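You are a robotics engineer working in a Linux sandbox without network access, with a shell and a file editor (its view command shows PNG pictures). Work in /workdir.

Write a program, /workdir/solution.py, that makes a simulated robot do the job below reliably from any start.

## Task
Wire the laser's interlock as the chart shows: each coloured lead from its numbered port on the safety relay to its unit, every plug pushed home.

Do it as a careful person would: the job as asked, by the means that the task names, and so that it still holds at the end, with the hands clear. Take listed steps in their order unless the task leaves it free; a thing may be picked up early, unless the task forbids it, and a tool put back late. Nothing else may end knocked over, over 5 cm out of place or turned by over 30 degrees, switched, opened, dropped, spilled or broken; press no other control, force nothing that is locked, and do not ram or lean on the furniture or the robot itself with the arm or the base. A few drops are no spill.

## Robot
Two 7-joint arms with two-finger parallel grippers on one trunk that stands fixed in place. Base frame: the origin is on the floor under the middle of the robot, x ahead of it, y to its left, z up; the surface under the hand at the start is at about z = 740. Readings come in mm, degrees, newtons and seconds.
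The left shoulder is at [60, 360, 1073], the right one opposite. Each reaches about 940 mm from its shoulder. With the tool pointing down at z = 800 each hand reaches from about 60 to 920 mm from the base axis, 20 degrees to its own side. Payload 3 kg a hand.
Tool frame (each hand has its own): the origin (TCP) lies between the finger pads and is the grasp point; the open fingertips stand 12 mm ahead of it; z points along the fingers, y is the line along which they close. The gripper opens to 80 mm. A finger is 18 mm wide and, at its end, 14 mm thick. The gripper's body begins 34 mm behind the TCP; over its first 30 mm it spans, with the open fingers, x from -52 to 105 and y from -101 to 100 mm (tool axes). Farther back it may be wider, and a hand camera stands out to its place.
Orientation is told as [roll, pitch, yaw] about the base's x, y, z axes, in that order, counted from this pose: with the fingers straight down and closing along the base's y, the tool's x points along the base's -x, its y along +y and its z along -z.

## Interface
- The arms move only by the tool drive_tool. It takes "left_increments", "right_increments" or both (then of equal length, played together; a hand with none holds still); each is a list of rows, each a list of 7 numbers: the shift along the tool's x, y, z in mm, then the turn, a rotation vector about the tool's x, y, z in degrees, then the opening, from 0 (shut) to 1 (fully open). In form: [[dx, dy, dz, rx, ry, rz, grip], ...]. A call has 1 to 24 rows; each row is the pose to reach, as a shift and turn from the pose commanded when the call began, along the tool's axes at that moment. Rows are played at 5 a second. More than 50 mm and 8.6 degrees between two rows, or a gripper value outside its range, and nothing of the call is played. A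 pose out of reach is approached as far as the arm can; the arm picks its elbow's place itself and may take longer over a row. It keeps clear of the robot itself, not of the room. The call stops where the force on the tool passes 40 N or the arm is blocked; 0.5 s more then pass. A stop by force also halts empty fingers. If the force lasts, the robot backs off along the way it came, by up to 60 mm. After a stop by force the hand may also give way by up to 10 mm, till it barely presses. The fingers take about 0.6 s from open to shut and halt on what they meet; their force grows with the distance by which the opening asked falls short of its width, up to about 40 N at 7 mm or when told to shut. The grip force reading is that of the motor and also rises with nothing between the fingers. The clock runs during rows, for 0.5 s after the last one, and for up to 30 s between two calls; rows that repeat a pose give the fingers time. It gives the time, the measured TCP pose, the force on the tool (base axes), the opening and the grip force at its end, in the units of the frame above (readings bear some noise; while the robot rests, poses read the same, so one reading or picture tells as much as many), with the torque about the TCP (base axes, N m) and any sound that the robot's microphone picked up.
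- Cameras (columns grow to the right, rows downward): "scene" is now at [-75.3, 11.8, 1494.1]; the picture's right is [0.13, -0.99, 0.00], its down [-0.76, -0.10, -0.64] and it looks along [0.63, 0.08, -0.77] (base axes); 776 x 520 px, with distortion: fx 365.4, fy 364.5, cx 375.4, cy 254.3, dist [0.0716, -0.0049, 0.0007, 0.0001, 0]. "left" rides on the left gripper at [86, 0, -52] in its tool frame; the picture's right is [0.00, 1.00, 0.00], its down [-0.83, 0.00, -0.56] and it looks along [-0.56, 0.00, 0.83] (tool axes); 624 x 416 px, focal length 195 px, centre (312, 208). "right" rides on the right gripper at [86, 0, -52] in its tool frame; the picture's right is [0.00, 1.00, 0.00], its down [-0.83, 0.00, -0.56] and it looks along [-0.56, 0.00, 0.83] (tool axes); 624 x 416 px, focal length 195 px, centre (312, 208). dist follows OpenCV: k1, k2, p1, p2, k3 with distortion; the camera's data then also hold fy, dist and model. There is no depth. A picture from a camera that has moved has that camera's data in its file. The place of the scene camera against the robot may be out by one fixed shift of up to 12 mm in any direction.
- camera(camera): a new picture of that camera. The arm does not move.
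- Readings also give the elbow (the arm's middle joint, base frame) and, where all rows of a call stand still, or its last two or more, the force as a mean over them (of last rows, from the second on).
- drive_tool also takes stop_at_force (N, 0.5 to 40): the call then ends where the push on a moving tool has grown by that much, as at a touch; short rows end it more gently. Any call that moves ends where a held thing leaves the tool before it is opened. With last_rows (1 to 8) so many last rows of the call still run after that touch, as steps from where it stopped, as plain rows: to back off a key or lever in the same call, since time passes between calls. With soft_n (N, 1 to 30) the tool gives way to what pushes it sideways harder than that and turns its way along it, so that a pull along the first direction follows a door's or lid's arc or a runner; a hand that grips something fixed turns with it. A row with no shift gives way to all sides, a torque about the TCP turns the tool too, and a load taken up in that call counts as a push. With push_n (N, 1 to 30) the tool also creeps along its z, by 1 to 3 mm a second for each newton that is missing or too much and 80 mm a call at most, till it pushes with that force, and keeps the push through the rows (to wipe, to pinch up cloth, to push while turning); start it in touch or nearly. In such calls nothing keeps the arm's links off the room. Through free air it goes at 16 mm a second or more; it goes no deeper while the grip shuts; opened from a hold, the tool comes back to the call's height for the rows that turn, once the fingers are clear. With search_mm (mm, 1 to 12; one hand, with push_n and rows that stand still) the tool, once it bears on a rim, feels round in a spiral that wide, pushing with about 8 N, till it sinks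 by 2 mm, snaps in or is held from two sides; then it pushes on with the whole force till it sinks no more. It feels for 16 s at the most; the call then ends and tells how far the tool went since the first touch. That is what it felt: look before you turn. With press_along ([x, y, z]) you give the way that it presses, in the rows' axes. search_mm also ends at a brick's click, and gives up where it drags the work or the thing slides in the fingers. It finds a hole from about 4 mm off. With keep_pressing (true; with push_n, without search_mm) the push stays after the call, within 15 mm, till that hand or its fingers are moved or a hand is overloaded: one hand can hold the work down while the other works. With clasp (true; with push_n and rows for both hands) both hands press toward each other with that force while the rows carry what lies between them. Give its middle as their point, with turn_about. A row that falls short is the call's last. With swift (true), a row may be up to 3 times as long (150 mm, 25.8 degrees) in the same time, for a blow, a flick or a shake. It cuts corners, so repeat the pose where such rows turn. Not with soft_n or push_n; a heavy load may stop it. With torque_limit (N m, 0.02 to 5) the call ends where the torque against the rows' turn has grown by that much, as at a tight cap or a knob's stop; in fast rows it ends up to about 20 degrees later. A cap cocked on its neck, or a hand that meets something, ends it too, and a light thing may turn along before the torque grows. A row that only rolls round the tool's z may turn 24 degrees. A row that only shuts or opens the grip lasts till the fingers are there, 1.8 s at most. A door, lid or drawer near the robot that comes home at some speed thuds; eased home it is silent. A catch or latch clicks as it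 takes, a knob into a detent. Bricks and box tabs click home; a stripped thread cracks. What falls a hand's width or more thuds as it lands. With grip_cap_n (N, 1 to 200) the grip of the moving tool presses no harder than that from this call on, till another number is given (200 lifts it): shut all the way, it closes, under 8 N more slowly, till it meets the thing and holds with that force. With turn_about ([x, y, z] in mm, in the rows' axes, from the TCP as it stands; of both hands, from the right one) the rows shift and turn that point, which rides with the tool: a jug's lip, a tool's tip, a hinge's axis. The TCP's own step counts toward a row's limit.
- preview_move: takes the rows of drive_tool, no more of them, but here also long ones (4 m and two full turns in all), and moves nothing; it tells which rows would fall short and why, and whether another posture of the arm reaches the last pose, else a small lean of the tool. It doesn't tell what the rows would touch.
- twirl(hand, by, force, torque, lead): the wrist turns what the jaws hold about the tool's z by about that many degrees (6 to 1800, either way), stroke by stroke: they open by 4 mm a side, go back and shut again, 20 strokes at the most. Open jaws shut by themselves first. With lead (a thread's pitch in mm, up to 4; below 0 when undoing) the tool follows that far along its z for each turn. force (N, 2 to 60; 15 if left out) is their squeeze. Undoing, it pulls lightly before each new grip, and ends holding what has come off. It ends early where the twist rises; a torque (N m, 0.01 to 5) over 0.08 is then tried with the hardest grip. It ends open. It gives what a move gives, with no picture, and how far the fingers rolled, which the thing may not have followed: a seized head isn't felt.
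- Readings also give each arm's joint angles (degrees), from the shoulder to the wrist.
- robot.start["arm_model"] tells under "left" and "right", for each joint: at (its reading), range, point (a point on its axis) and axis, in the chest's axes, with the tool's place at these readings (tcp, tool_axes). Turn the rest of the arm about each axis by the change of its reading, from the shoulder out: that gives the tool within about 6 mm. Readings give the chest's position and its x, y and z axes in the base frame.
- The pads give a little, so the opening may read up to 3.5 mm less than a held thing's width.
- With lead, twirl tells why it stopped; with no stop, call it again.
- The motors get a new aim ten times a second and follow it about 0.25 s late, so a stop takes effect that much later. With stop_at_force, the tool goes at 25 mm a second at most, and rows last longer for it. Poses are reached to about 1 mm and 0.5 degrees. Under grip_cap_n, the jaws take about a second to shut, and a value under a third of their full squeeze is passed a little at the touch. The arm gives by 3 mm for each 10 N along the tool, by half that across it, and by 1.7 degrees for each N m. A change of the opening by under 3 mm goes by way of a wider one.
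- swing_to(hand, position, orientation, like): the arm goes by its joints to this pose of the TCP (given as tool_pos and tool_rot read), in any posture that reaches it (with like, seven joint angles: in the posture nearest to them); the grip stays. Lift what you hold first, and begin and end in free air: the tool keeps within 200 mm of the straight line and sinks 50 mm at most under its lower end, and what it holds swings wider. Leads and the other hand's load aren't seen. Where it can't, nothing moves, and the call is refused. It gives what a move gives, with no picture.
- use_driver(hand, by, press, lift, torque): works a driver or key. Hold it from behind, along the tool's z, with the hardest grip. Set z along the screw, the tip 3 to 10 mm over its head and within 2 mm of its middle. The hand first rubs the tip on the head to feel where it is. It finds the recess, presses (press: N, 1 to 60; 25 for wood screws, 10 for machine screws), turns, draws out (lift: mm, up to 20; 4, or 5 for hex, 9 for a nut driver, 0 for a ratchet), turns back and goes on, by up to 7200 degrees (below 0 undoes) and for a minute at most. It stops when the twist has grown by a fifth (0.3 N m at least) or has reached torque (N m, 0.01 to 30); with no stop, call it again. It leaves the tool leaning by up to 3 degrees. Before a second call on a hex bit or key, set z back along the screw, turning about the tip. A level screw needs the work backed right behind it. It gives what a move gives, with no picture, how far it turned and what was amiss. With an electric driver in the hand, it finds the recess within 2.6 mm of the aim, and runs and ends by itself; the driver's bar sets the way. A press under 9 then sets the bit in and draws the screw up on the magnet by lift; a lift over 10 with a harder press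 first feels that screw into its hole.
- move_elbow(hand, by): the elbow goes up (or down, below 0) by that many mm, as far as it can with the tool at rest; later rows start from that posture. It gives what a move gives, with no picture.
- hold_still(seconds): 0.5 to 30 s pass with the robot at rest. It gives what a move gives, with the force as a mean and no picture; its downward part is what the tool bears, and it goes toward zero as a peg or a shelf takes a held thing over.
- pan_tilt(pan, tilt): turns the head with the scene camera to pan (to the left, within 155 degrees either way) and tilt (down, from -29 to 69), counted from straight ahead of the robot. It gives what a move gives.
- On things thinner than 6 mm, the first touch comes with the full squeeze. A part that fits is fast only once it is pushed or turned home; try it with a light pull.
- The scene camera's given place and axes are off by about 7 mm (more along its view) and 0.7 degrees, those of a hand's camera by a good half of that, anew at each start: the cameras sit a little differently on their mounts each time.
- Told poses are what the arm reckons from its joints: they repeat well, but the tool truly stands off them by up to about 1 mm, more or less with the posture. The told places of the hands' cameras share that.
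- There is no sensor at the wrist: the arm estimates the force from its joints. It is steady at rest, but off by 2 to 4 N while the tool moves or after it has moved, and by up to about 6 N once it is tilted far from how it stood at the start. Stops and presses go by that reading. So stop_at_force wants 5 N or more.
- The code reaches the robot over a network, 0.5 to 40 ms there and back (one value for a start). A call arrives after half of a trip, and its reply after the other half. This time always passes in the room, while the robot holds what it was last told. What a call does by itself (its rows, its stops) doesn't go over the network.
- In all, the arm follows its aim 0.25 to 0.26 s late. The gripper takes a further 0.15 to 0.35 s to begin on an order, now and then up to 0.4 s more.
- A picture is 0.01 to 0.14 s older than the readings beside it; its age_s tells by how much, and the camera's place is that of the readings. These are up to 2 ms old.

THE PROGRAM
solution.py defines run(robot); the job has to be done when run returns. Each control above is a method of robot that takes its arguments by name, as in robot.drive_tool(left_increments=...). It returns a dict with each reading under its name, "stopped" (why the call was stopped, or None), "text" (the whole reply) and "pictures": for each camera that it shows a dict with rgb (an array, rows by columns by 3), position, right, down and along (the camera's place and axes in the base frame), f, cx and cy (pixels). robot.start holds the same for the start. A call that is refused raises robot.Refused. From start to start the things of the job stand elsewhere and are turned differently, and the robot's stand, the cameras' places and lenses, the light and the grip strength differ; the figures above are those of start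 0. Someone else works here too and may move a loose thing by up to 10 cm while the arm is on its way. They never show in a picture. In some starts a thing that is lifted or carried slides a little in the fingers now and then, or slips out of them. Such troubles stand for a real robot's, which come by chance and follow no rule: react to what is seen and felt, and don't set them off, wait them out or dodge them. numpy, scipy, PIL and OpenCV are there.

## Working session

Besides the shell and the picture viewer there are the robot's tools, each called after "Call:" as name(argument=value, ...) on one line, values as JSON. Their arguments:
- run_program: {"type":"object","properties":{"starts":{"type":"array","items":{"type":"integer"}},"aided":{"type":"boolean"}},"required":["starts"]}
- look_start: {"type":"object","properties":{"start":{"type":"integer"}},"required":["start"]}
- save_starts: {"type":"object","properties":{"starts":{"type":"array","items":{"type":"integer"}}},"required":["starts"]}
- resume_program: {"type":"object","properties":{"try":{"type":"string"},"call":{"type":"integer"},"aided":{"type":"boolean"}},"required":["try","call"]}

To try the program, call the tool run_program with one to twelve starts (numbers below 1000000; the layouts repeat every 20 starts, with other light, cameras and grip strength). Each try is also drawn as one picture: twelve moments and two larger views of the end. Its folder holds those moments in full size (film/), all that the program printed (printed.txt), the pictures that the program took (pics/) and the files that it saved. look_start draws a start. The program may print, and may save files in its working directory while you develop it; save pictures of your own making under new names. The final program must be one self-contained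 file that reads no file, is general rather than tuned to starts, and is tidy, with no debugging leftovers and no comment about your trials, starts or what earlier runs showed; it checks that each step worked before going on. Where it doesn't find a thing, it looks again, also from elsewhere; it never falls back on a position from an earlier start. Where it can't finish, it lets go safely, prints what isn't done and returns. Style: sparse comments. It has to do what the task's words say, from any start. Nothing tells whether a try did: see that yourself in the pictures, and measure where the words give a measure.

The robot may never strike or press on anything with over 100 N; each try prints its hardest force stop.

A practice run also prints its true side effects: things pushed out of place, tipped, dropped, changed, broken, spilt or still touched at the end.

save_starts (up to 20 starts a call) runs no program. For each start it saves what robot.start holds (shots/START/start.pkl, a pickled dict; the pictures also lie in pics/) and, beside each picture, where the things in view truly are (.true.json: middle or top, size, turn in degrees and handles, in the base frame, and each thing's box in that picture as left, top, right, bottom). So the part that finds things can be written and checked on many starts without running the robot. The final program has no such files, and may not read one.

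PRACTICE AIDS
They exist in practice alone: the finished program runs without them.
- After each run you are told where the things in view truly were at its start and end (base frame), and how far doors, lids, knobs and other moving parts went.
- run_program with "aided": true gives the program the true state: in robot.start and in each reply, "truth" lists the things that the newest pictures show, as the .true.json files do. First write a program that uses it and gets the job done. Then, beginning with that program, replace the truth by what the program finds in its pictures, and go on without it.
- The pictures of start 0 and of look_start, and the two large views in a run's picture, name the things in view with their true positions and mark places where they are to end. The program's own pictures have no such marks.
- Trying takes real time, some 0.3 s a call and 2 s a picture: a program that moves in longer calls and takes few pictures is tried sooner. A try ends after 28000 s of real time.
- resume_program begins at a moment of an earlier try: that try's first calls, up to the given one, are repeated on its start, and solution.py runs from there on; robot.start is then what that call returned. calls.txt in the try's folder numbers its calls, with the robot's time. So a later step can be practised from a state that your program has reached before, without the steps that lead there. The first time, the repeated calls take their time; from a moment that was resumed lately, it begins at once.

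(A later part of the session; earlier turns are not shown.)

```bash
cd /workdir; wc -l src/*.py; cat src/00_head.py src/10_hand.py
```

```text
  113 src/00_head.py
  201 src/10_hand.py
  125 src/20_panel.py
   71 src/25_chart.py
  258 src/30_leads.py
  276 src/40_plan.py
  372 src/50_job.py
 1416 total
"""Wires the laser's interlock: reads the chart, finds sockets and plugs, seats each plug."""
import contextlib
import functools
import itertools
from collections import Counter, namedtuple

import cv2
import numpy as np
from scipy import ndimage
from scipy.optimize import least_squares
from scipy.spatial import KDTree
from scipy.spatial.transform import Rotation

COLOURS = ("red", "orange", "green", "blue", "white")
HUES = {"red": (-5, 19, 1.1), "orange": (28, 14, 1.3), "green": (143, 32, 0.55), "blue": (224, 25, 1.0)}
BENCH = 740.0
SOCKET_HEIGHT = 40.0
PORT_PITCH = 37.0
LABEL_HEIGHT = 24.0
ROW_PITCH, LABEL_SCALE = 0.245, 0.013
BODY_RADIUS = 7.3
GRIP_BACK = 33.5
PLUG_STEPS = ((24.2, 42.5, BODY_RADIUS), (42.0, 44.5, 6.3), (44.0, 46.5, 5.1), (46.0, 60.0, 3.7))
SAFE_HEIGHT = BENCH + 210
STRAIGHT_ELBOW = 27.0
FULL_STRETCH = 708.0
GRIP_PITCH = -25.0
GRIP_HEIGHT = 9.0
SEATED_DEPTH = 12.0
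CELL = 1.5
GLINT_WEIGHT = 0.35
LEVEL = (0.0, GRIP_PITCH, 0.0)
LOOP_DEPTH = 190.0
PARK, UNDER, COVER, FINISH, DETOUR = 6.0, 8.0, 1.5, 40.0, 15.0
UP = np.array([0.0, 0.0, 1.0])
HAND_OUTLINE = np.array([(ahead, side * left) for side in (1, -1) for ahead, left in
                         ((33, 0), (33, 30), (15, 66), (-3, 103), (-36, 103), (-70, 103), (-120, 20))])
CALIBRATION = ((-200, 0, 260, (0, 0, 0)), (-110, 0, 180, (0, 0, 0)), (-80, -70, 120, (0, -25, 35)),
               (-70, 0, 130, (0, -45, 0)), (-80, 70, 120, (0, -25, -35)))
CHART_STATIONS = ((-10, -40, 350, -38), (-35, -40, 290, -45), (10, 70, 400, -30), (10, -150, 400, -30))
SURVEYS = ((290, 105, 205, 12), (230, 60, 260, 8), (400, 140, 200, 12))
PLUG_GAP, CABLE_GAP = 13.7, 4.2
DOUBTFUL, PROUD = 1.6, 2.8
HOIST_HEIGHT = 445.0
LANDINGS = (50, 85)
LANDING_OFFSETS = {100: 0.0, 80: 0.4, 120: 0.4, 140: 0.8, 60: 1.5, 40: 5.0, 20: 12.0}
CABLE = "cable"
MOST_STEPS = 36
TOOL_DOWN = np.diag([-1.0, 1.0, -1.0])


class Trouble(Exception):
    pass


def orientation(roll, pitch, yaw):
    return Rotation.from_euler("xyz", [roll, pitch, yaw], degrees=True).as_matrix() @ TOOL_DOWN


def heading(yaw, rise=0.0):
    yaw, rise = np.radians([yaw, rise])
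    return np.array([np.cos(yaw) * np.cos(rise), np.sin(yaw) * np.cos(rise), np.sin(rise)])


def along_and_across(offsets, yaw):
    return offsets[..., :2] @ heading(yaw)[:2], offsets[..., :2] @ heading(yaw + 90)[:2]


def wrap(angle):
    return (angle + 180.0) % 360.0 - 180.0


def grid(origin, across, down, columns, rows):
    return (np.asarray(origin, float) + np.arange(columns)[None, :, None] * np.asarray(across, float)
            + np.arange(rows)[:, None, None] * np.asarray(down, float))


def chroma(rgb):
    """Strength and hue of the colours in a white-balanced picture."""
    red, green, blue = cv2.split(rgb)
    return cv2.cartToPolar(red - (green + blue) / 2, (green - blue) * 0.866, angleInDegrees=True)


class View:
    """A hand camera's picture; `mount` corrects its told place (mm) and axes (degrees)."""

    def __init__(self, picture, mount, fingertip):
        self.fingertip = fingertip
        self.rgb = picture["rgb"].astype(np.float32)
        self.grey = self.rgb.mean(2)
        self.f = picture["f"]
        self.centre = np.array([picture["cx"], picture["cy"]]) - 0.5
        self.told_place = np.array(picture["position"], float)
        u, _, vt = np.linalg.svd([picture["right"], picture["down"], picture["along"]])
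        self.told_axes = u @ vt
        self.correct(mount)

    def correct(self, mount):
        self.place = self.told_place + mount[:3] @ self.told_axes
        self.axes = Rotation.from_rotvec(mount[3:], degrees=True).as_matrix() @ self.told_axes

    def project(self, points):
        seen = (points - self.place) @ self.axes.T
        return self.centre + self.f * seen[..., :2] / np.maximum(seen[..., 2:], 1e-3)

    def sample(self, image, points):
        uv = np.clip(self.project(points), -9999, 9999).astype(np.float32)
        return cv2.remap(image, uv[..., 0], uv[..., 1], cv2.INTER_LINEAR)

    def rays(self):
        v, u = np.indices(self.grey.shape)
        rays = np.dstack([(u - self.centre[0]) / self.f, (v - self.centre[1]) / self.f, np.ones(u.shape)]) @ self.axes
        return (rays / np.linalg.norm(rays, axis=2, keepdims=True)).astype(np.float32)


def interpolate(start, stations, step):
    """Poses along straight lines through stations: each a place, a roll-pitch-yaw and perhaps its own step."""
    poses, (pos, angles) = [], (np.asarray(part, float) for part in start)
    for station in stations:
        goal, turn, stride = np.asarray(station[0], float), np.asarray(station[1], float), (*station, step)[2]
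        count = int(max(np.linalg.norm(goal - pos) / stride, np.linalg.norm(turn - angles) / 7.0)) + 1
        for share in np.arange(1, count + 1) / count:
            poses.append((pos + share * (goal - pos), orientation(*(angles + share * (turn - angles)))))
        pos, angles = goal, turn
    return poses


class Arm:
    """Kinematics for batches of postures, to foresee which one gets through a route best."""

    def __init__(self, start, side):
        model, chest = start["arm_model"][side], np.array(start["chest axes"], float)
        self.points = start["chest position"] + model["point"] @ chest
        self.axes = model["axis"] @ chest / np.linalg.norm(model["axis"], axis=1, keepdims=True)
        self.tcp = start["chest position"] + model["tcp"] @ chest
        self.tool = (model["tool_axes"] @ chest).T
        self.zero = np.array(model["at"], float)
        self.low, self.high = np.array(model["range"], float).T
        self.low[3] = max(self.low[3], STRAIGHT_ELBOW)
        self.seeds = np.random.default_rng(0).uniform([-70, -30, -80, 60, -90, 20, -150], [90, 60, 80, 150, 90, 130, 70], (48, 7))

    def chain(self, joints):
        turns = Rotation.from_rotvec((self.axes * np.radians(joints - self.zero)[..., None]).reshape(-1, 3))
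        turns = turns.as_matrix().reshape(-1, 7, 3, 3)
        rot, shift, axes, points = np.tile(np.eye(3), (len(joints), 1, 1)), 0.0, [], []
        for k, point in enumerate(self.points):
            axes.append(rot @ self.axes[k])
            points.append(rot @ point + shift)
            rot = rot @ turns[:, k]
            shift = points[-1] - rot @ point
        axes, points, pos = np.stack(axes, 1), np.stack(points, 1), rot @ self.tcp + shift
        return pos, rot @ self.tool, np.dstack([np.cross(axes, pos[:, None] - points) / 1000, axes]), points[:, 3]

    def track(self, joints, pos, rot, rounds):
        for _ in range(rounds):
            now, turned, jacobian, elbow = self.chain(joints)
            error = np.c_[(pos - now) / 1000, Rotation.from_matrix(rot @ turned.transpose(0, 2, 1)).as_rotvec()]
            weights = np.linalg.solve(jacobian.transpose(0, 2, 1) @ jacobian + 1e-4 * np.eye(6), error[..., None])
            change = np.degrees(jacobian @ weights)[..., 0]
            change /= np.maximum(abs(change).max(1, keepdims=True) / 25.0, 1.0)
            joints = np.clip(joints + change, self.low, self.high)
        return joints, np.linalg.norm(error * [1000, 1000, 1000, 200, 200, 200], axis=1), elbow

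    def strain(self, joints, poses):
        """For each posture, how badly the arm would fare along the poses; inf where it would fall short."""
        room, cramp, jump, miss, travel = 99.0, 0.0, 0.0, 0.0, 0.0
        for pos, rot in poses:
            after, error, elbow = self.track(joints, pos, rot, 3)
            room = np.minimum(room, np.minimum(after - self.low, self.high - after).min(1))
            inward = 260 - elbow[:, 1] * np.sign(self.points[0, 1])
            cramp, miss = np.maximum(cramp, np.maximum(BENCH + 260 - elbow[:, 2], inward)), np.maximum(miss, error)
            jump, travel = np.maximum(jump, abs(after - joints).max(1)), travel + abs(after - joints).sum(1)
            joints = after
        cost = (np.maximum(24 - room, 0) / 8) ** 2 + (cramp / 50) ** 2
        cost += (np.maximum(jump - 15, 0) / 12) ** 2 + travel / len(poses) / 15
        return np.where((miss < 4) & (room > 3), cost, np.inf)

    def best_posture(self, stations):
        joints, error, _ = self.track(self.seeds, np.asarray(stations[0][0], float), orientation(*stations[0][1]), 22)
        if error.min() > 2:
            return np.inf, None
        joints = joints[error < 2]
        cost = self.strain(joints, interpolate(stations[0], stations, 50.0)) + np.sum(abs(joints[:, :3]) > 100, 1)
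        return cost.min(), joints[cost.argmin()]

    def stretch(self, pos, angles):
        """How far the wrist would be from the shoulder."""
        axis = orientation(*angles)[:, 2]
        line = pos - 207.0 * axis - self.points[0]
        along = line @ axis
        return np.hypot(along, np.linalg.norm(line - along * axis) - 88.0)


class Hand:
    def __init__(self, robot, side):
        self.robot, self.side = robot, side
        self.arm = Arm(robot.start, side)
        self.rest = (np.array([400.0, 600.0 if side == "left" else -600.0, BENCH + 310]), (0, 0, 0))
        self.mount = np.zeros(6)
        self.opening, self.wanted_gap = 80.0, PLUG_GAP
        self.snapped = False
        self.read(robot.start)

    def read(self, reply):
        self.reply = reply
        self.snapped |= "snap" in reply.get("text", "")
        self.angles = np.array(reply[self.side + "_tool_rot"], float)
        self.pos = np.array(reply[self.side + "_tool_pos"], float)
        self.rot = orientation(*self.angles)
        self.force = np.array(reply[self.side + "_contact_force"], float)
        self.gap = reply[self.side + "_finger_gap"]
        self.joints = np.array(reply[self.side + "_joint angles"], float)

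    def play(self, poses, **options):
        """Plays up to 24 poses and returns why they were stopped, or None."""
        rows = [[*((pos - self.pos) @ self.rot), *Rotation.from_matrix(self.rot.T @ rot).as_rotvec(degrees=True),
                 self.opening / 80.0] for pos, rot in poses]
        try:
            self.read(self.robot.drive_tool(**{self.side + "_increments": np.array(rows).tolist()}, **options))
        except self.robot.Refused as refusal:
            raise Trouble(f"a move of the {self.side} hand was refused: {refusal}") from None
        return self.reply["stopped"]

    def miss(self, pos, rot):
        return max(np.linalg.norm(self.pos - pos), 140 * Rotation.from_matrix(self.rot.T @ rot).magnitude())

    def trace(self, poses):
        for first in range(0, len(poses), 24):
            part = poses[first:first + 24]
            stopped = self.play(part)
            if not stopped and 5 < self.miss(*part[-1]) < 20:
                self.settle()
                stopped = self.play(part[-1:])
            if stopped or self.miss(*part[-1]) > 6:
                raise Trouble(f"the {self.side} hand did not get through: {stopped or 'it fell short'}")

    def follow(self, stations, step=40.0):
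        self.trace(interpolate((self.pos, self.angles), stations, step))

    def move(self, pos, angles=None, step=40.0):
        self.follow([(pos, self.angles if angles is None else angles)], step)

    def glide(self, pos, rows):
        """Moves with a soft start and stop, so that a hanging lead does not swing."""
        legs = int(np.linalg.norm(pos - self.pos) / rows / 24.0) + 1
        time = np.arange(1, rows + 1) / rows
        for start, end in itertools.pairwise(np.linspace(self.pos, pos, legs + 1)):
            self.trace([(start + share * (end - start), self.rot) for share in time ** 3 * (10 - 15 * time + 6 * time ** 2)])

    def feel(self, pos, angles, step, force):
        """Moves gently toward a pose; tells whether it met something."""
        return bool(self.play(interpolate((self.pos, self.angles), [(pos, angles)], step)[:24], stop_at_force=force))

    def set_fingers(self, opening):
        self.opening = opening
        self.play([(self.pos, self.rot)] * 4)

    def grasp(self, gap):
        """Shuts the fingers on something that should keep them so far apart; tells whether it does."""
        self.wanted_gap = gap
        self.set_fingers(0.0)
        return self.holds()

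    def holds(self):
        return self.opening == 0 and abs(self.gap - self.wanted_gap) < 2.3

    def press(self, force, **options):
        self.play([(self.pos, self.rot)] * 7, push_n=force, press_along=self.rot[0].tolist(), **options)

    def settle(self):
        self.read(self.robot.hold_still(seconds=0.5))

    def look(self):
        self.settle()
        return View(self.robot.camera(camera=self.side)["pictures"][self.side], self.mount, self.pos + self.rot @ [12.0, 0.0, 15.0])

    def reaches(self, stations, spare=0):
        return all(self.arm.stretch(np.asarray(pos, float), angles) < FULL_STRETCH - spare for pos, angles in stations)

    def within_reach(self, stations):
        """The stations, shifted toward the hand's own side as far as it takes."""
        for shift in np.arange(0, 500, 20) * np.sign(self.rest[0][1]):
            moved = [(np.asarray(pos, float) + [0, shift, 0], angles) for pos, angles in stations]
            if self.reaches(moved, 20):
                return moved
        return stations

    def begin(self, stations):
        """Goes to the first station, in free air, with a posture that suits the stations after it."""
        kept = self.arm.strain(self.joints[None], interpolate((self.pos, self.angles), stations, 50.0))[0]
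        cost, joints = self.arm.best_posture(stations) if kept > 2.5 else (np.inf, None)
        if cost < kept - 1.0:
            clear = np.array([min(self.pos[0], stations[0][0][0]), self.pos[1], max(self.pos[2], stations[0][0][2])])
            if self.pos[0] - clear[0] > 30:
                self.move(clear)
            with contextlib.suppress(self.robot.Refused):
                self.read(self.robot.swing_to(hand=self.side, position=list(map(float, stations[0][0])),
                                              orientation=list(map(float, stations[0][1])), like=joints.tolist()))
        if np.linalg.norm(self.pos - stations[0][0]) > 3 or abs(self.angles - stations[0][1]).max() > 2:
            self.move(*stations[0], step=44.0)

    def rise(self):
        if self.pos[2] < SAFE_HEIGHT - 10:
            self.play(interpolate((self.pos, self.angles), [([*self.pos[:2], SAFE_HEIGHT], self.angles)], 40.0))
        if self.pos[2] < SAFE_HEIGHT - 70:
            raise Trouble(f"the {self.side} hand could not be raised")

    def withdraw(self, length):
        """Backs off along the fingers, so that they carry no cable up."""
        self.move(self.pos - length * self.rot[:, 2], step=25.0)

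    def park(self):
        self.rise()
        self.begin([self.rest])
```

```bash
cd /workdir; cat src/40_plan.py
```

```text
Grip = namedtuple("Grip", "cost pos angles opening back")
Leg = namedtuple("Leg", "side y near hands")
Stage = namedtuple("Stage", "pos angles step rows", defaults=(LEVEL, 27.0, 0))
Move = namedtuple("Move", "colour hand pose grip route socket source")


def grips(panel, pose, obstacles):
    """Ways to take a plug between the fingers, best first."""
    found = []
    for turn, back, opening in itertools.product((0, 10, -10, 20, -20, 30, -30), (1.5, 5.0, 9.0), (26.0, 21.0)):
        yaw, wide = wrap(pose[3] + turn), opening + 0.45 * abs(turn)
        pos = pose[:3] - back * heading(pose[3], pose[4]) + GRIP_HEIGHT * UP
        ahead, aside = along_and_across(obstacles - pos[:2], yaw)
        room = np.max([abs(ahead - 1.5) - 9.5, 6 - abs(aside), abs(aside) - wide / 2 - 14], 0).min(initial=9.0)
        gap = panel.gap(pos, yaw)
        if gap > 3 and abs(yaw) < 160:
            cost = abs(turn) / 12 + (back - 1.5) / 5 + 0.7 * (opening < 26) + max(10 - gap, 0) / 5
            cost += max(6 - room, 0) / 2 + (9 - room) * (room < 0.5)
            found.append(Grip(cost, pos, (0.0, GRIP_PITCH, yaw), wide, back))
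    return sorted(found, key=lambda grip: grip.cost)


def stations_of(panel, move):
    """The way of a move: ready, two looks, over the plug, the grip, the route, and off again."""
    x = min(move.pose[0] + 45, panel.face - 65)
    looks = move.hand.within_reach([(np.array([x, move.pose[1] + side, BENCH + 125]), (0, 0, 0)) for side in (45, -45)])
    ready = (np.array([panel.standoff, looks[0][0][1] - 45, BENCH + 240]), (0, 0, 0))
    above = (move.grip.pos + 60 * UP, move.grip.angles)
    last, angles = move.route[-1][:2]
    return [ready, *([] if move.source else looks), above, (move.grip.pos, move.grip.angles), *(stage[:2] for stage in move.route),
            (last + ([27, 0, 0] if move.socket else [0, 0, -28]), angles), ([last[0] - 25, last[1], SAFE_HEIGHT], angles)]


class Planner:
    """Chooses the next plug to move, the hand for it and its way."""

    def __init__(self, job, layout):
        self.job, self.layout, self.panel = job, layout, job.panel
        self.open = {colour: [end for end in ends if end not in job.seated] for colour, ends in job.ends.items()}
        self.grips, self.reach = {}, {}
        self.rooms = {colour: layout.room(set(COLOURS) - {colour}) for colour in COLOURS if self.open[colour]}
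        self.spans = {colour: (self.panel.sockets[right][1] - 20, self.panel.sockets[left][1] + 20)
                      for colour, (left, right) in job.ends.items()}
        self.over = {colour: {upper for lower, upper, _ in layout.crossings if lower == colour} for colour in self.rooms}
        self.servers = {end: self.hands_at(15, socket[1]) for end, socket in self.panel.sockets.items()}
        self.legs = {colour: tuple(self.leg(colour, pose) for pose in layout.plugs[colour] if not self.shut_in(colour, pose))
                     for colour, ends in self.open.items() if len(ends) == 2}
        self.legs = {colour: legs for colour, legs in self.legs.items() if legs}
        self.parks = self.parks_needed(self.legs, None, 2)

    def hands_at(self, depth, y, yaw=0):
        if (depth, y, yaw) not in self.reach:
            stations = [(self.point(depth, y, 16), (0, GRIP_PITCH, yaw)), (self.point(85, y, HOIST_HEIGHT), LEVEL)]
            self.reach[depth, y, yaw] = frozenset(hand for hand in self.job.hands if hand.reaches(stations))
        return self.reach[depth, y, yaw]

    def starters(self, colour, side):
        """The hands that can seat a lead's first plug when the rest of the lead lies to that side."""
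        end = self.job.ends[colour][side > 0]
        return self.servers[end] & self.hands_at(85, self.panel.sockets[end][1] + 40 * side)

    def far_end(self, colour, pose):
        """Where the rest of a plug's lead lies, and on which side of the plug (1 for left)."""
        rest = [other[:3] for other in self.layout.plugs[colour] if other is not pose]
        cable = self.layout.cells[self.layout.cables[colour]]
        far = rest[0] if rest else cable.mean(0) if len(cable) else pose[:3]
        return far, 1 if (far - pose[:3]) @ heading(pose[3] + 90) > 0 else -1

    def leg(self, colour, pose):
        depth = self.panel.face - pose[0]
        hands = self.hands_at(depth, pose[1], pose[3]) if any(grip.cost < 8 for grip in self.grip_of(colour, pose)) else frozenset()
        return Leg(self.far_end(colour, pose)[1], pose[1], depth < LOOP_DEPTH, hands)

    def parked_legs(self, y, side):
        return Leg(side, y, True, self.hands_at(105, y)), Leg(-side, y + 145 * side, True, self.hands_at(170, y + 145 * side))

    def shut_in(self, colour, pose):
        """Whether a plug lies within the loop of a wired lead that passes over its cable."""
        return self.panel.face - pose[0] < LOOP_DEPTH and any(
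            not self.open[other] and self.spans[other][0] < pose[1] < self.spans[other][1] for other in self.over[colour])

    def after_wiring(self, legs, colour):
        low, high = self.spans[colour]
        return {other: tuple(leg for leg in own if not (leg.near and low < leg.y < high))
                for other, own in legs.items() if other != colour}

    def workable(self, legs, unmoved, parks):
        """Whether the loose leads can be wired top first, each by a plug in the open, with so many laid aside."""
        if not all(legs.values()):
            return False
        free = {colour: own for colour, own in legs.items() if colour not in unmoved or not self.beneath(colour) & unmoved}
        for colour, own in free.items():
            if any(leg.hands & self.starters(colour, leg.side) for leg in own) \
                    and self.workable(self.after_wiring(legs, colour), unmoved - {colour}, parks):
                return True
        for colour, own in free.items() if parks else ():
            taken = [leg.y for other in legs if other != colour for leg in legs[other]]
            spots = max([self.panel.left - 90] + taken) + 135, min([self.panel.right + 90] + taken) - 135
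            for leg, middle in itertools.product(own, spots):
                y = round(middle) - 72 * leg.side
                if leg.hands & self.hands_at(105, y) & self.hands_at(85, y + 100 * leg.side) \
                        and self.lands(y + 100 * leg.side, leg.side) and self.lands(y, 0) \
                        and self.workable({**legs, colour: self.parked_legs(y, leg.side)}, unmoved - {colour}, parks - 1):
                    return True
        return not legs

    def beneath(self, colour):
        return {other for other in self.over[colour] if self.open[other] and colour not in self.over[other]}

    def burden(self, colour, pose):
        """The risk that lifting a plug takes along the leads that lie on its cable; it is worst close to the plug."""
        cost = 0.0
        for other in self.over[colour]:
            apart = min(np.linalg.norm(place - pose[:3]) for *pair, place in self.layout.crossings if pair == [colour, other])
            cost += 1 + (150 / max(apart, 70)) ** 2 if self.open[other] else (55 / max(apart, 40)) ** 2
        return UNDER * (cost + 1.5 * self.shut_in(colour, pose))

    def parks_needed(self, legs, moved, most):
        if not all(legs.values()):
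            return most + 2
        unmoved = set(self.legs) - {moved}
        return next((parks for parks in range(most + 1) if self.workable(legs, unmoved, parks)), most + 1)

    def point(self, depth, y, height):
        return np.array([self.panel.face - depth, y, BENCH + height])

    def lift(self, grip, y):
        back = np.array([min(grip.pos[0], self.panel.face - 100), y, BENCH + 88])
        return [Stage(grip.pos + 25 * UP, grip.angles), Stage(back)]

    def hoist(self, lift_y, depth, land_y, y):
        """Lifts the whole lead clear and lays its far plug down, briskly, as a plug that lingers on its pin starts to whirl."""
        return [Stage(self.point(95, lift_y, HOIST_HEIGHT - 100)),
                Stage(self.point(95, lift_y, HOIST_HEIGHT), rows=12),
                Stage(self.point(depth, land_y, HOIST_HEIGHT), rows=int(np.clip(8 + abs(land_y - lift_y) / 22, 10, 24))),
                Stage(self.point(depth + 55, land_y, HOIST_HEIGHT - 135), step=49.5),
                Stage(self.point(90, y, 90), step=30.0)]

    def approach(self, end):
        socket = self.panel.sockets[end]
        return [Stage(socket + [-72, 0, 45]), Stage(socket + [-56, 0, GRIP_HEIGHT])]

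    def lands(self, land_y, side):
        return self.layout.at(self.layout.edge_room, self.point(140, land_y + 100 * side, 0)) > 0

    def landing_cost(self, colour, depth, land_y, side):
        line = self.point(depth + 83, land_y + 28 * side, 0) + np.arange(-35, 36, 7)[:, None] * heading(30 * side)
        room = np.minimum(self.layout.at(self.rooms[colour], line), self.layout.at(self.layout.edge_room, line))
        return max(45 - room.min(), 0) / 12 + (depth - LANDINGS[0]) / 35

    def grip_of(self, colour, pose):
        if tuple(pose) not in self.grips:
            lead = self.layout.views[self.layout.at(self.layout.nearest, pose)]
            self.grips[tuple(pose)] = grips(self.panel, pose, clutter([lead], pose, self.layout.others(pose)))
        return self.grips[tuple(pose)]

    def first_moves(self, hand, colour, pose, far, side):
        """Ways to seat a lead's first plug, as (cost, y to lift toward, route, socket)."""
        second, first = self.job.ends[colour][::side]
        y = self.panel.sockets[first][1]
        left = self.after_wiring(self.legs, colour)
        covered = sum(len(self.legs[other]) - len(own) for other, own in left.items())
        wired = self.burden(colour, pose) + COVER * covered + PARK * self.parks_needed(left, colour, 2)
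        for other in self.layout.plugs[colour] if len(self.open[colour]) == 2 else ():
            in_place = 70 < side * (other[1] - y) < 220 and 70 < self.panel.face - other[0] < 200 and abs(other[3]) < 50
            if other is not pose and in_place and abs(pose[1] - y) < 130 and self.leg(colour, other).hands & self.servers[second] \
                    and any(grip.cost < 1 for grip in self.grip_of(colour, other)):
                yield wired, (pose[1] + y) / 2, self.approach(first), first
        lift_y = hand.within_reach([(self.point(95, far[1], HOIST_HEIGHT), LEVEL)])[0][0][1]
        for (offset, awkward), depth in itertools.product(LANDING_OFFSETS.items(), LANDINGS):
            land_y = y + side * offset
            stuck = not self.hands_at(depth + 83, land_y + 28 * side, 30 * side) & self.servers[second]
            cost = wired + 1 + awkward + abs(lift_y - far[1]) / 80 + self.landing_cost(colour, depth, land_y, side) + PARK * stuck
            yield cost, pose[1], self.hoist(lift_y, depth, land_y, y) + self.approach(first), first

    def parking_moves(self, hand, colour, pose, far, side):
        """Ways to lay a whole lead aside."""
        lift_y = hand.within_reach([(self.point(95, far[1], HOIST_HEIGHT), LEVEL)])[0][0][1]
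        base = self.burden(colour, pose) + 1 + abs(lift_y - far[1]) / 80 + PARK * (self.parks + self.job.parks[colour] / 2)
        apart = self.layout.room(other for other in COLOURS if other != colour and self.open[other])
        for y in round(self.panel.middle) + np.arange(-760, 761, 20):
            land_y = y + 100 * side
            room = self.layout.at(apart, grid(self.point(70, y - 15 * side, 0), [0, 10 * side, 0], [-10, 0, 0], 20, 15)).min()
            if room < 15 or abs(y - pose[1]) < 30 or hand not in self.hands_at(105, y) or not self.lands(land_y, side):
                continue
            helps = self.parks_needed({**self.legs, colour: self.parked_legs(y, side)}, colour, self.parks - 1) < self.parks
            cost = base + (0 if helps else 3.5 * PARK) + max(55 - room, 0) / 20 + abs(y - pose[1]) / 400
            for depth, down in itertools.product(LANDINGS, (95, 165)):
                room = self.spot_room(colour, down, y)
                if room > 12:
                    yield (cost + max(30 - room, 0) / 6 + 3 * (down > 100) + self.landing_cost(colour, depth, land_y, side), pose[1],
                           self.hoist(lift_y, depth, land_y, y) + [Stage(self.point(down, y, 45))], None)

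    def spot_room(self, colour, depth, y):
        area = grid(self.point(depth - 35, y + 10, 0), [0, -10, 0], [-10, 0, 0], 3, 7)
        return min(self.layout.at(self.rooms[colour], area).min(), self.layout.at(self.layout.edge_room, area).min() - 20)

    def clear_spots(self, colour):
        """Places, best first, to lay down the loose plug of a lead whose other plug is seated."""
        anchor, goal = (self.panel.sockets[end][1] for end in sorted(self.job.ends[colour], key=self.open[colour].count))
        spots = []
        for depth, y in itertools.product(range(105, 200, 15), anchor + np.arange(-220, 221, 20)):
            room = self.spot_room(colour, depth, y)
            if 110 < np.hypot(depth - 25, y - anchor) < 250 and room > 0:
                stuck = not self.hands_at(depth, y) & self.servers[self.open[colour][0]]
                spots.append((max(30 - room, 0) / 6 + abs(y - goal) / 200 + 2 * PARK * stuck, depth, y))
        return [(cost, self.point(depth, y, 45)) for cost, depth, y in sorted(spots)]

    def near_spots(self, colour, y):
        spots = [(max(30 - self.spot_room(colour, depth, y + aside), 0) / 6 + (depth + abs(aside)) / 40, depth, y + aside)
                 for depth, aside in itertools.product((105, 125, 145), range(-40, 41, 20))]
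        return [(cost, self.point(depth, y, 45)) for cost, depth, y in sorted(spots)]

    def second_moves(self, colour, pose):
        end = self.open[colour][0]
        yield -FINISH, 0.7 * pose[1] + 0.3 * self.panel.sockets[end][1], self.approach(end), end
        for cost, spot in self.clear_spots(colour)[:40]:
            yield PARK * (2 + self.job.parks[colour]) - FINISH + cost, spot[1], [Stage(spot)], None

    def by_loose_plug(self, hand, colour):
        for pose in self.layout.plugs[colour]:
            by_yaw = {grip.angles[2]: grip for grip in self.grip_of(colour, pose)[::-1] if hand.reaches([(grip.pos, grip.angles)])}
            if not by_yaw:
                continue
            lie = (hand, colour, pose, *self.far_end(colour, pose))
            ways = self.second_moves(colour, pose) if len(self.open[colour]) == 1 else [*self.first_moves(*lie), *self.parking_moves(*lie)]
            for (cost, y, route, end), grip in itertools.product(ways, sorted(by_yaw.values(), key=lambda grip: grip.cost)[:3]):
                cost += grip.cost + 5 * self.job.failed(colour, pose) ** 2
                yield cost, Move(colour, hand, pose, grip, self.lift(grip, y) + route, end, None)

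    def by_seated_plug(self, hand, colour):
        """Ways to draw a lead's one seated plug and lay the lead anew."""
        side = 1 if self.job.ends[colour][0] in self.open[colour] else -1
        source = self.job.ends[colour][side > 0]
        pose, grip = np.r_[self.panel.home(source), 0, 0], Grip(0.0, self.panel.grip(source), LEVEL, 23.0, 1.5)
        lie = (hand, colour, pose, self.far_end(colour, pose)[0], side)
        for cost, y, route, end in [*self.first_moves(*lie), *self.parking_moves(*lie)] if hand in self.servers[source] else ():
            yield cost - FINISH + 2 * DETOUR, Move(colour, hand, pose, grip, self.lift(grip, y) + route, end, source)

    def by_cable(self, hand, colour):
        """Ways to pinch a loose lead's cable, lift it and lay it out with its plugs toward the boxes."""
        spots = [(self.layout.at(np.minimum(self.rooms[colour], self.layout.edge_room),
                                 grid(self.point(80, y + 80, 0), [0, -10, 0], [-10, 0, 0], 17, 14)).min(), y)
                 for y in round(self.panel.middle) + np.arange(-600, 601, 40) if hand in self.hands_at(105, y)]
        for pose, rank in self.layout.pinches(colour, self.rooms[colour]):
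            grip = Grip(0.0, pose[:3] + 10 * UP, (0, 0, pose[3]), 26.0, 0.0)
            across = (0, 0, np.copysign(90, pose[3]))
            for room, y in spots if self.panel.gap(grip.pos, pose[3]) > 30 else ():
                route = [Stage(grip.pos + 25 * UP, grip.angles), Stage(np.array([*pose[:2], BENCH + HOIST_HEIGHT]), across),
                         Stage(self.point(105, y, HOIST_HEIGHT), across, rows=24), Stage(self.point(125, y, 230), across, 45.0),
                         Stage(self.point(235, y, 45), across, 45.0)]
                cost = 4 * DETOUR + rank + max(50 - room, 0) / 5 + abs(y - pose[1]) / 300 + self.burden(colour, pose)
                yield cost + 5 * self.job.failed(colour, pose), Move(colour, hand, pose, grip, route, None, CABLE)

    def options(self):
        for colour, hand in itertools.product(self.rooms, self.job.hands):
            yield from self.by_loose_plug(hand, colour)
            detours = self.job.detours[colour]
            if detours < 3:
                others = self.by_seated_plug if len(self.open[colour]) == 1 else self.by_cable
                yield from ((cost + DETOUR * detours, move) for cost, move in others(hand, colour))

    def best(self):
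        best, tried = (np.inf, None), Counter()
        for cost, move in sorted(self.options(), key=lambda option: option[0]):
            if cost + 1.0 > best[0] or tried.total() > (20 if best[1] else 200):
                break
            kind = (move.hand, *move.pose, move.socket)
            if tried[kind] < 12 and move.hand.reaches(stage[:2] for stage in move.route[::-1]) \
                    and move.hand.reaches(stations_of(self.panel, move)):
                tried[kind] += 1
                total = cost + move.hand.arm.best_posture(stations_of(self.panel, move))[0] / 3
                best = (total, move) if total < best[0] else best
        return best[1]
```

```bash
cd /workdir; cat src/50_job.py
```

```text
class Job:
    def __init__(self, robot):
        self.robot = robot
        self.hands = [Hand(robot, "left"), Hand(robot, "right")]
        self.panel, self.ends = None, {}
        self.seated, self.pushed_again, self.failures = set(), set(), []
        self.parks, self.detours = Counter(), Counter()

    def nearest_hand(self, pos, angles):
        return min(self.hands, key=lambda hand: hand.arm.stretch(np.asarray(pos, float), angles))

    def visit(self, hand, stations):
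        """Takes an open hand through the stations, shifted to within its reach; gives a view from each but the first."""
        stations = hand.within_reach(stations)
        hand.opening = 80.0
        hand.rise()
        hand.begin(stations)
        views = []
        for station in stations[1:]:
            hand.move(*station)
            views.append(hand.look())
        return views

    def sight_sockets(self):
        """The sockets from left to right, the index of port 1 among them, and the hand and view that showed them."""
        for pan, back, aside in ((None, 90, -50), (0, 120, -20), (20, 140, -90), (-20, 110, -50)):
            if pan is not None:
                self.robot.pan_tilt(pan=pan, tilt=45)
            relay = locate_relay(self.robot.camera(camera="scene")["pictures"]["scene"])
            if relay is not None:
                stations = [([relay[0] - dx, relay[1] + aside, BENCH + 260], LEVEL) for dx in (230, back)]
                hand = self.nearest_hand(*stations[1])
                view, = self.visit(hand, stations)
                found = find_rings(view, relay)
                if found and len(found[0]) >= 2 * len(COLOURS) and found[1] + len(COLOURS) <= len(found[0]):
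                    return *found, hand, view
                hand.park()
        raise Trouble("the sockets were not found")

    def calibrate(self, sockets, port, first_hand, first_view):
        """Looks at the sockets with both hands, to correct their cameras and the sockets' places."""
        views = [(self.hands.index(first_hand), first_view)]
        for k in (views[0][0], 1 - views[0][0]):
            hand = self.hands[k]
            stations = [([port[0] + dx, port[1] + (110, -170)[k] + dy, BENCH + height], angles)
                        for dx, dy, height, angles in CALIBRATION]
            views += [(k, view) for view in self.visit(hand, stations)]
            hand.move(*hand.within_reach(stations)[0])
            hand.park()
        mounts, sockets, seen = adjust(views, sockets)
        if np.median(seen) < 3:
            raise Trouble("the views of the sockets do not agree")
        for hand, mount in zip(self.hands, mounts):
            hand.mount = mount
        return sockets, [view for _, view in views]

    def read_wiring(self, ports, units, views):
        """Pairs each port with a colour and a unit, as the chart has them."""
        labels = [unit_label(views, unit) for unit in units]
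        x, y, _ = ports.mean(0)
        for dx, dy, height, pitch in CHART_STATIONS:
            stations = [([x - 200, y + dy, BENCH + height], (0, pitch / 2, 0)), ([x + dx, y + dy, BENCH + height], (0, pitch, 0))]
            hand = self.nearest_hand(*stations[1])
            self.clear_for(hand)
            rows = read_chart(self.visit(hand, stations)[0], x, y)
            order = rows and match_units(rows, labels)
            if order:
                return [(colour, port, units[k]) for (colour, _), port, k in zip(rows, ports, order)]
        raise Trouble("the chart could not be read")

    def find_panel(self):
        for hand in self.hands:
            hand.park()
        sockets, first, hand, view = self.sight_sockets()
        ports = first + np.arange(len(COLOURS))
        sockets, views = self.calibrate(sockets, sockets[ports].mean(0), hand, view)
        places, ends = {}, {}
        for number, (colour, port, unit) in enumerate(self.read_wiring(sockets[ports], np.delete(sockets, ports, 0), views), 1):
            pair = {f"port {number}": port, f"unit of port {number}": unit}
            places.update(pair)
            ends[colour] = sorted(pair, key=lambda end: -pair[end][1])
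        self.panel, self.ends = Panel(places), ends

    def look(self, hand):
        return LeadView(hand.look(), self.panel)

    def survey(self, aside, depth, height, pitch):
        views = []
        for hand in sorted(self.hands, key=lambda hand: abs(hand.pos[1] - self.panel.middle)):
            y = self.panel.middle + aside * np.sign(hand.rest[0][1])
            view, = self.visit(hand, [([self.panel.standoff, y, BENCH + 240], (0, 5, 0)),
                                      ([self.panel.face - depth, y, BENCH + height], (0, pitch, 0))])
            views.append(LeadView(view, self.panel))
        return Layout(views, self.panel, {colour: self.seated & set(ends) for colour, ends in self.ends.items()})

    def clear_for(self, hand):
        for other in self.hands:
            if other is not hand and np.linalg.norm(other.pos - other.rest[0]) > 20:
                other.park()

    def failed(self, colour, pose):
        return sum(colour == other and np.linalg.norm(place - pose[:2]) < 15 for other, place in self.failures)

    def take(self, move, layout):
        """Grips a plug and returns how far behind its tip the fingers hold it."""
        hand, colour, stations = move.hand, move.colour, stations_of(self.panel, move)
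        hand.begin(stations)
        views = []
        for station in stations[1:3]:
            hand.move(*station)
            views.append(self.look(hand))
        pose, match = fit_plug(views, colour, move.pose, [0, 1, 2, 3, 4], (6.0, 2.5, 1.2))
        if match < 0.72 or np.linalg.norm(pose[:2] - move.pose[:2]) > 30:
            raise Trouble(f"the {colour} plug is not where it was")
        obstacles = clutter(views, pose, layout.others(move.pose))
        options = [grip for grip in grips(self.panel, settled(pose), obstacles) if hand.reaches([(grip.pos, grip.angles)])]
        if not options or (options[0].cost > move.grip.cost + 6 and not self.failed(colour, pose)):
            raise Trouble(f"no room for the fingers at the {colour} plug")
        grip = min(options, key=lambda option: option.cost + abs(wrap(option.angles[2] - move.grip.angles[2])) / 15)
        hand.opening = grip.opening
        hand.move(grip.pos + 55 * UP, grip.angles)
        checked, match = fit_plug(views + [self.look(hand)], colour, settled(pose), [0, 1, 2, 3, 4])
        if match < 0.72 or np.linalg.norm(checked[:2] - pose[:2]) > 7:
            raise Trouble(f"the {colour} plug has moved")
        pose = settled(checked)
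        goal = pose[:3] - grip.back * heading(pose[3], pose[4]) + GRIP_HEIGHT * UP
        droop = np.clip(-pose[4], 0, min(self.panel.gap(goal, grip.angles[2]) - 3, 14))
        angles = (0, GRIP_PITCH + max(droop, 0), grip.angles[2])
        hand.move(goal + 19 * UP, angles, step=20.0)
        hand.feel(goal, angles, 3.5, 8)
        if hand.pos[2] > goal[2] + 4:
            raise Trouble(f"a finger met something beside the {colour} plug")
        if not hand.grasp(PLUG_GAP):
            raise Trouble(f"missed the {colour} plug")
        ahead, aside = along_and_across(obstacles - pose[:2], pose[3])
        if np.any((abs(ahead - 26) < 18) & (abs(aside) < 17)):
            hand.move(hand.pos + 4 * UP - 30 * heading(pose[3]), step=10.0)  # out from under a cable that crosses the pin
        return GRIP_BACK + grip.back

    def take_cable(self, move):
        hand, grip = move.hand, move.grip
        hand.opening = grip.opening
        hand.begin(stations_of(self.panel, move))
        hand.follow([(grip.pos + 60 * UP, grip.angles), (grip.pos + 20 * UP, grip.angles, 20.0)])
        if hand.feel(grip.pos, grip.angles, 3.0, 6) and hand.pos[2] > grip.pos[2] + 2:
            raise Trouble(f"a finger met something beside the {move.colour} cable")
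        if not hand.grasp(CABLE_GAP):
            raise Trouble(f"missed the {move.colour} cable")

    def take_seated(self, hand, end, grip, way_on=()):
        stations = [([self.panel.standoff, grip[1], BENCH + 240], LEVEL), (grip + [-20, 0, 100], LEVEL), (grip + 25 * UP, LEVEL)]
        hand.opening = 23.0
        hand.rise()
        hand.begin([*stations, (grip, LEVEL), *way_on])
        hand.follow(stations[1:], step=25.0)
        if hand.feel(grip, LEVEL, 3.5, 8):
            raise Trouble(f"no room for the fingers at the {end}")
        if not hand.grasp(PLUG_GAP):
            raise Trouble(f"missed the plug at the {end}")

    def pick_up(self, move, layout):
        """Takes hold of the lead as the move has it; returns how far behind its tip a plug is held."""
        self.clear_for(move.hand)
        if not move.source:
            return self.take(move, layout)
        self.detours[move.colour] += 1
        if move.source == CABLE:
            return self.take_cable(move)
        self.take_seated(move.hand, move.source, move.grip.pos, [stage[:2] for stage in move.route])
        self.seated.discard(move.source)
        move.hand.move(move.hand.pos - [35, 0, 0], step=5.0)
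        return GRIP_BACK + move.grip.back

    def carry(self, hand, route):
        for rows, stages in itertools.groupby(route, key=lambda stage: stage.rows):
            if rows:
                for stage in stages:
                    hand.glide(stage.pos, rows)
            else:
                hand.follow(list(stages))
            if not hand.holds():
                raise Trouble("the lead slipped out of the fingers")

    def held_height(self, hand, colour, back):
        """How much higher than usual the held plug sits, from its upper outline between the pads; 0 if unclear."""
        lead = self.look(hand)
        pose = np.r_[hand.pos + [back - GRIP_BACK, 0, -GRIP_HEIGHT], 0, 0]
        for _ in range(2):
            crossing = lead.place + lead.rays * (pose[0] - lead.place[0]) / np.maximum(lead.rays[..., :1], 1e-3) - pose[:3]
            lead.open = (abs(crossing[..., 1]) < 6) & (crossing[..., 2] > 1.5)
            pose, match = fit_plug([lead], colour, pose, [1, 2], (2.0, 0.7))
        return pose[2] - hand.pos[2] + GRIP_HEIGHT + 0.5 if match > 0.88 else 0.0

    def seat(self, hand, colour, end, back):
        socket = self.panel.sockets[end]
        height = self.held_height(hand, colour, back)
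        if abs(height) > 7:
            raise Trouble(f"the {colour} plug sits badly in the fingers")
        mouth = socket + [-back, 0, GRIP_HEIGHT - 0.7 * height]
        for attempt, nudge in enumerate((0, 0, 4, -4)):
            hand.move(mouth + [-11, 0, nudge], LEVEL, step=20.0)
            hand.snapped = False
            hand.feel(mouth + [SEATED_DEPTH + 5, 0, nudge], LEVEL, 2.0, 8)
            touch = hand.pos[0]
            if attempt or touch < mouth[0] + 2:
                hand.press(12, search_mm=4)
            reached = self.push(hand)
            if not hand.holds():
                raise Trouble(f"the {colour} plug slipped out of the fingers")
            if hand.snapped or reached[0] > max(touch + 3, mouth[0] + 7):
                if not hand.snapped:
                    self.straighten(hand, [reached[0] - 2, reached[1], socket[2] + GRIP_HEIGHT])
                return self.release(hand, end)
            hand.move(hand.pos - [12, 0, 0], step=4.0)
        raise Trouble(f"the {colour} plug did not go into the {end}")

    def push(self, hand):
        """Pushes the held plug as far as it goes and eases off; returns how far the hand got."""
        hand.press(22)
        reached = hand.pos
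        hand.press(5)
        return reached

    def straighten(self, hand, grip):
        """Lets a plug that jams in its socket right itself, grips it anew and pushes again."""
        hand.set_fingers(23.0)
        hand.move(grip, LEVEL)
        if not hand.grasp(PLUG_GAP):
            raise Trouble("the plug fell out of its socket")
        self.push(hand)

    def release(self, hand, end):
        hand.set_fingers(24.0)
        self.seated.add(end)
        hand.withdraw(120)

    def put_down(self, hand):
        hand.feel([*hand.pos[:2], BENCH + BODY_RADIUS + GRIP_HEIGHT + 0.7], hand.angles, 4.0, 8)
        hand.set_fingers(26.0)
        hand.withdraw(80)

    def recover(self, hand, planner, move):
        """Lays down what the hand still holds, and takes it up out of the way."""
        try:
            if hand.holds():
                if hand.pos[0] > self.panel.face - 55:
                    hand.move([self.panel.face - 60, *hand.pos[1:]], step=8.0)
                tied = self.seated & set(self.ends[move.colour])
                spots = planner.clear_spots(move.colour) if tied else planner.near_spots(move.colour, hand.pos[1])
                spots = [spot for _, spot in spots if hand.reaches([(spot, LEVEL)])] + [planner.point(120, hand.pos[1], 45)]
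                hand.follow([(hand.pos + [-15, 0, 35], hand.angles), (spots[0] + 45 * UP, LEVEL), (spots[0], LEVEL)], step=25.0)
                self.put_down(hand)
        except Trouble as trouble:
            print(trouble)
        hand.set_fingers(max(hand.opening, 24.0))
        hand.rise()

    def perform(self, move, planner):
        hand, at_socket = move.hand, move.source in self.panel.sockets
        self.pushed_again.clear()
        try:
            back = self.pick_up(move, planner.layout)
            self.carry(hand, [Stage(hand.pos + 25 * UP, hand.angles)] + move.route[1:])
            if move.socket:
                at_socket = True
                self.seat(hand, move.colour, move.socket, back)
            else:
                self.parks[move.colour] += 1
                self.put_down(hand)
        except Trouble as trouble:
            print(trouble)
            self.failures.append((move.colour, move.pose[:2]))
            self.recover(hand, planner, move)
            if at_socket:
                self.verify([move.colour])

    def inspect(self, todo, depth, aside):
        """Looks down on these sockets; returns how far the right plug stands proud in each that has it."""
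        todo, proud = sorted(todo, key=lambda end: -self.panel.sockets[end][1]), {}
        while todo:
            group = [end for end in todo if self.panel.sockets[todo[0]][1] - self.panel.sockets[end][1] < 200]
            todo = todo[len(group):]
            y = (self.panel.sockets[group[0]][1] + self.panel.sockets[group[-1]][1]) / 2 + aside
            stations = [([self.panel.standoff, y, BENCH + 240], (0, 0, 0)), ([self.panel.face - depth, y, BENCH + 165], (0, 0, 0))]
            hand = self.nearest_hand(*stations[1])
            self.clear_for(hand)
            lead = LeadView(self.visit(hand, stations)[0], self.panel)
            for end in group:
                home = self.panel.home(end)
                pose, match = fit_plug([lead], self.colour_at(end), [*home - [2, 0, 0], 0, 0], [0, 1], (3.0, 1.2))
                if match > 0.72 and abs(pose[1] - home[1]) < 4 and -4 < home[0] - pose[0] < SEATED_DEPTH:
                    proud[end] = home[0] - pose[0]
        return proud

    def colour_at(self, end):
        return next(colour for colour, ends in self.ends.items() if end in ends)

    def push_again(self, end, proud):
        grip = self.panel.grip(end) - [proud, 0, 0]
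        hand = self.nearest_hand(grip, LEVEL)
        self.clear_for(hand)
        self.pushed_again.add(end)
        self.take_seated(hand, end, grip)
        self.push(hand)
        self.release(hand, end)

    def verify(self, colours):
        """Brings the record of seated plugs into line with the pictures, and pushes again any that may stand proud."""
        ends = [end for colour in colours for end in self.ends[colour]]
        proud = self.inspect(ends, 20, 0)
        proud.update(self.inspect([end for end in ends if end in self.seated and end not in proud], 40, 25))
        self.seated = (self.seated - set(ends)) | {end for end in proud if proud[end] <= PROUD}
        slack = [end for end in proud if proud[end] > (PROUD if end in self.pushed_again else DOUBTFUL)]
        for end in slack:
            self.push_again(end, proud[end])
        return len(proud) == len(ends) and not slack

    def advance(self):
        """Makes one move, but looks from elsewhere first if only a detour is in sight; tells whether it found one."""
        for look, station in enumerate(SURVEYS + SURVEYS[:1]):
            planner = Planner(self, self.survey(*station))
            move = planner.best()
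            if move and (not move.source or look == len(SURVEYS)):
                self.perform(move, planner)
                return True
        return False

    def let_go(self):
        for hand in self.hands:
            with contextlib.suppress(Trouble):
                if hand.opening < 20:
                    hand.set_fingers(24.0)
                hand.rise()

    def wire(self):
        idle = 0
        for _ in range(MOST_STEPS):
            try:
                if not self.panel:
                    self.find_panel()
                if len(self.seated) < len(self.panel.sockets) and self.advance():
                    idle = 0
                    continue
                if self.verify(COLOURS):
                    return
            except Trouble as trouble:
                print(trouble)
                self.let_go()
            idle += 1
            if idle > 3:
                return

    def report(self):
        missing = [f"{colour} plug to {end}" for colour, ends in self.ends.items() for end in ends if end not in self.seated]
        if not self.ends:
            print("Not done: no lead is wired.")
        else:
            print("Not done: " + ", ".join(missing) if missing else "All leads are wired as the chart shows.")


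def run(robot):
    job = Job(robot)
    try:
        job.wire()
    finally:
        job.let_go()
        for hand in job.hands:
            with contextlib.suppress(Trouble):
                hand.park()
        job.report()
```

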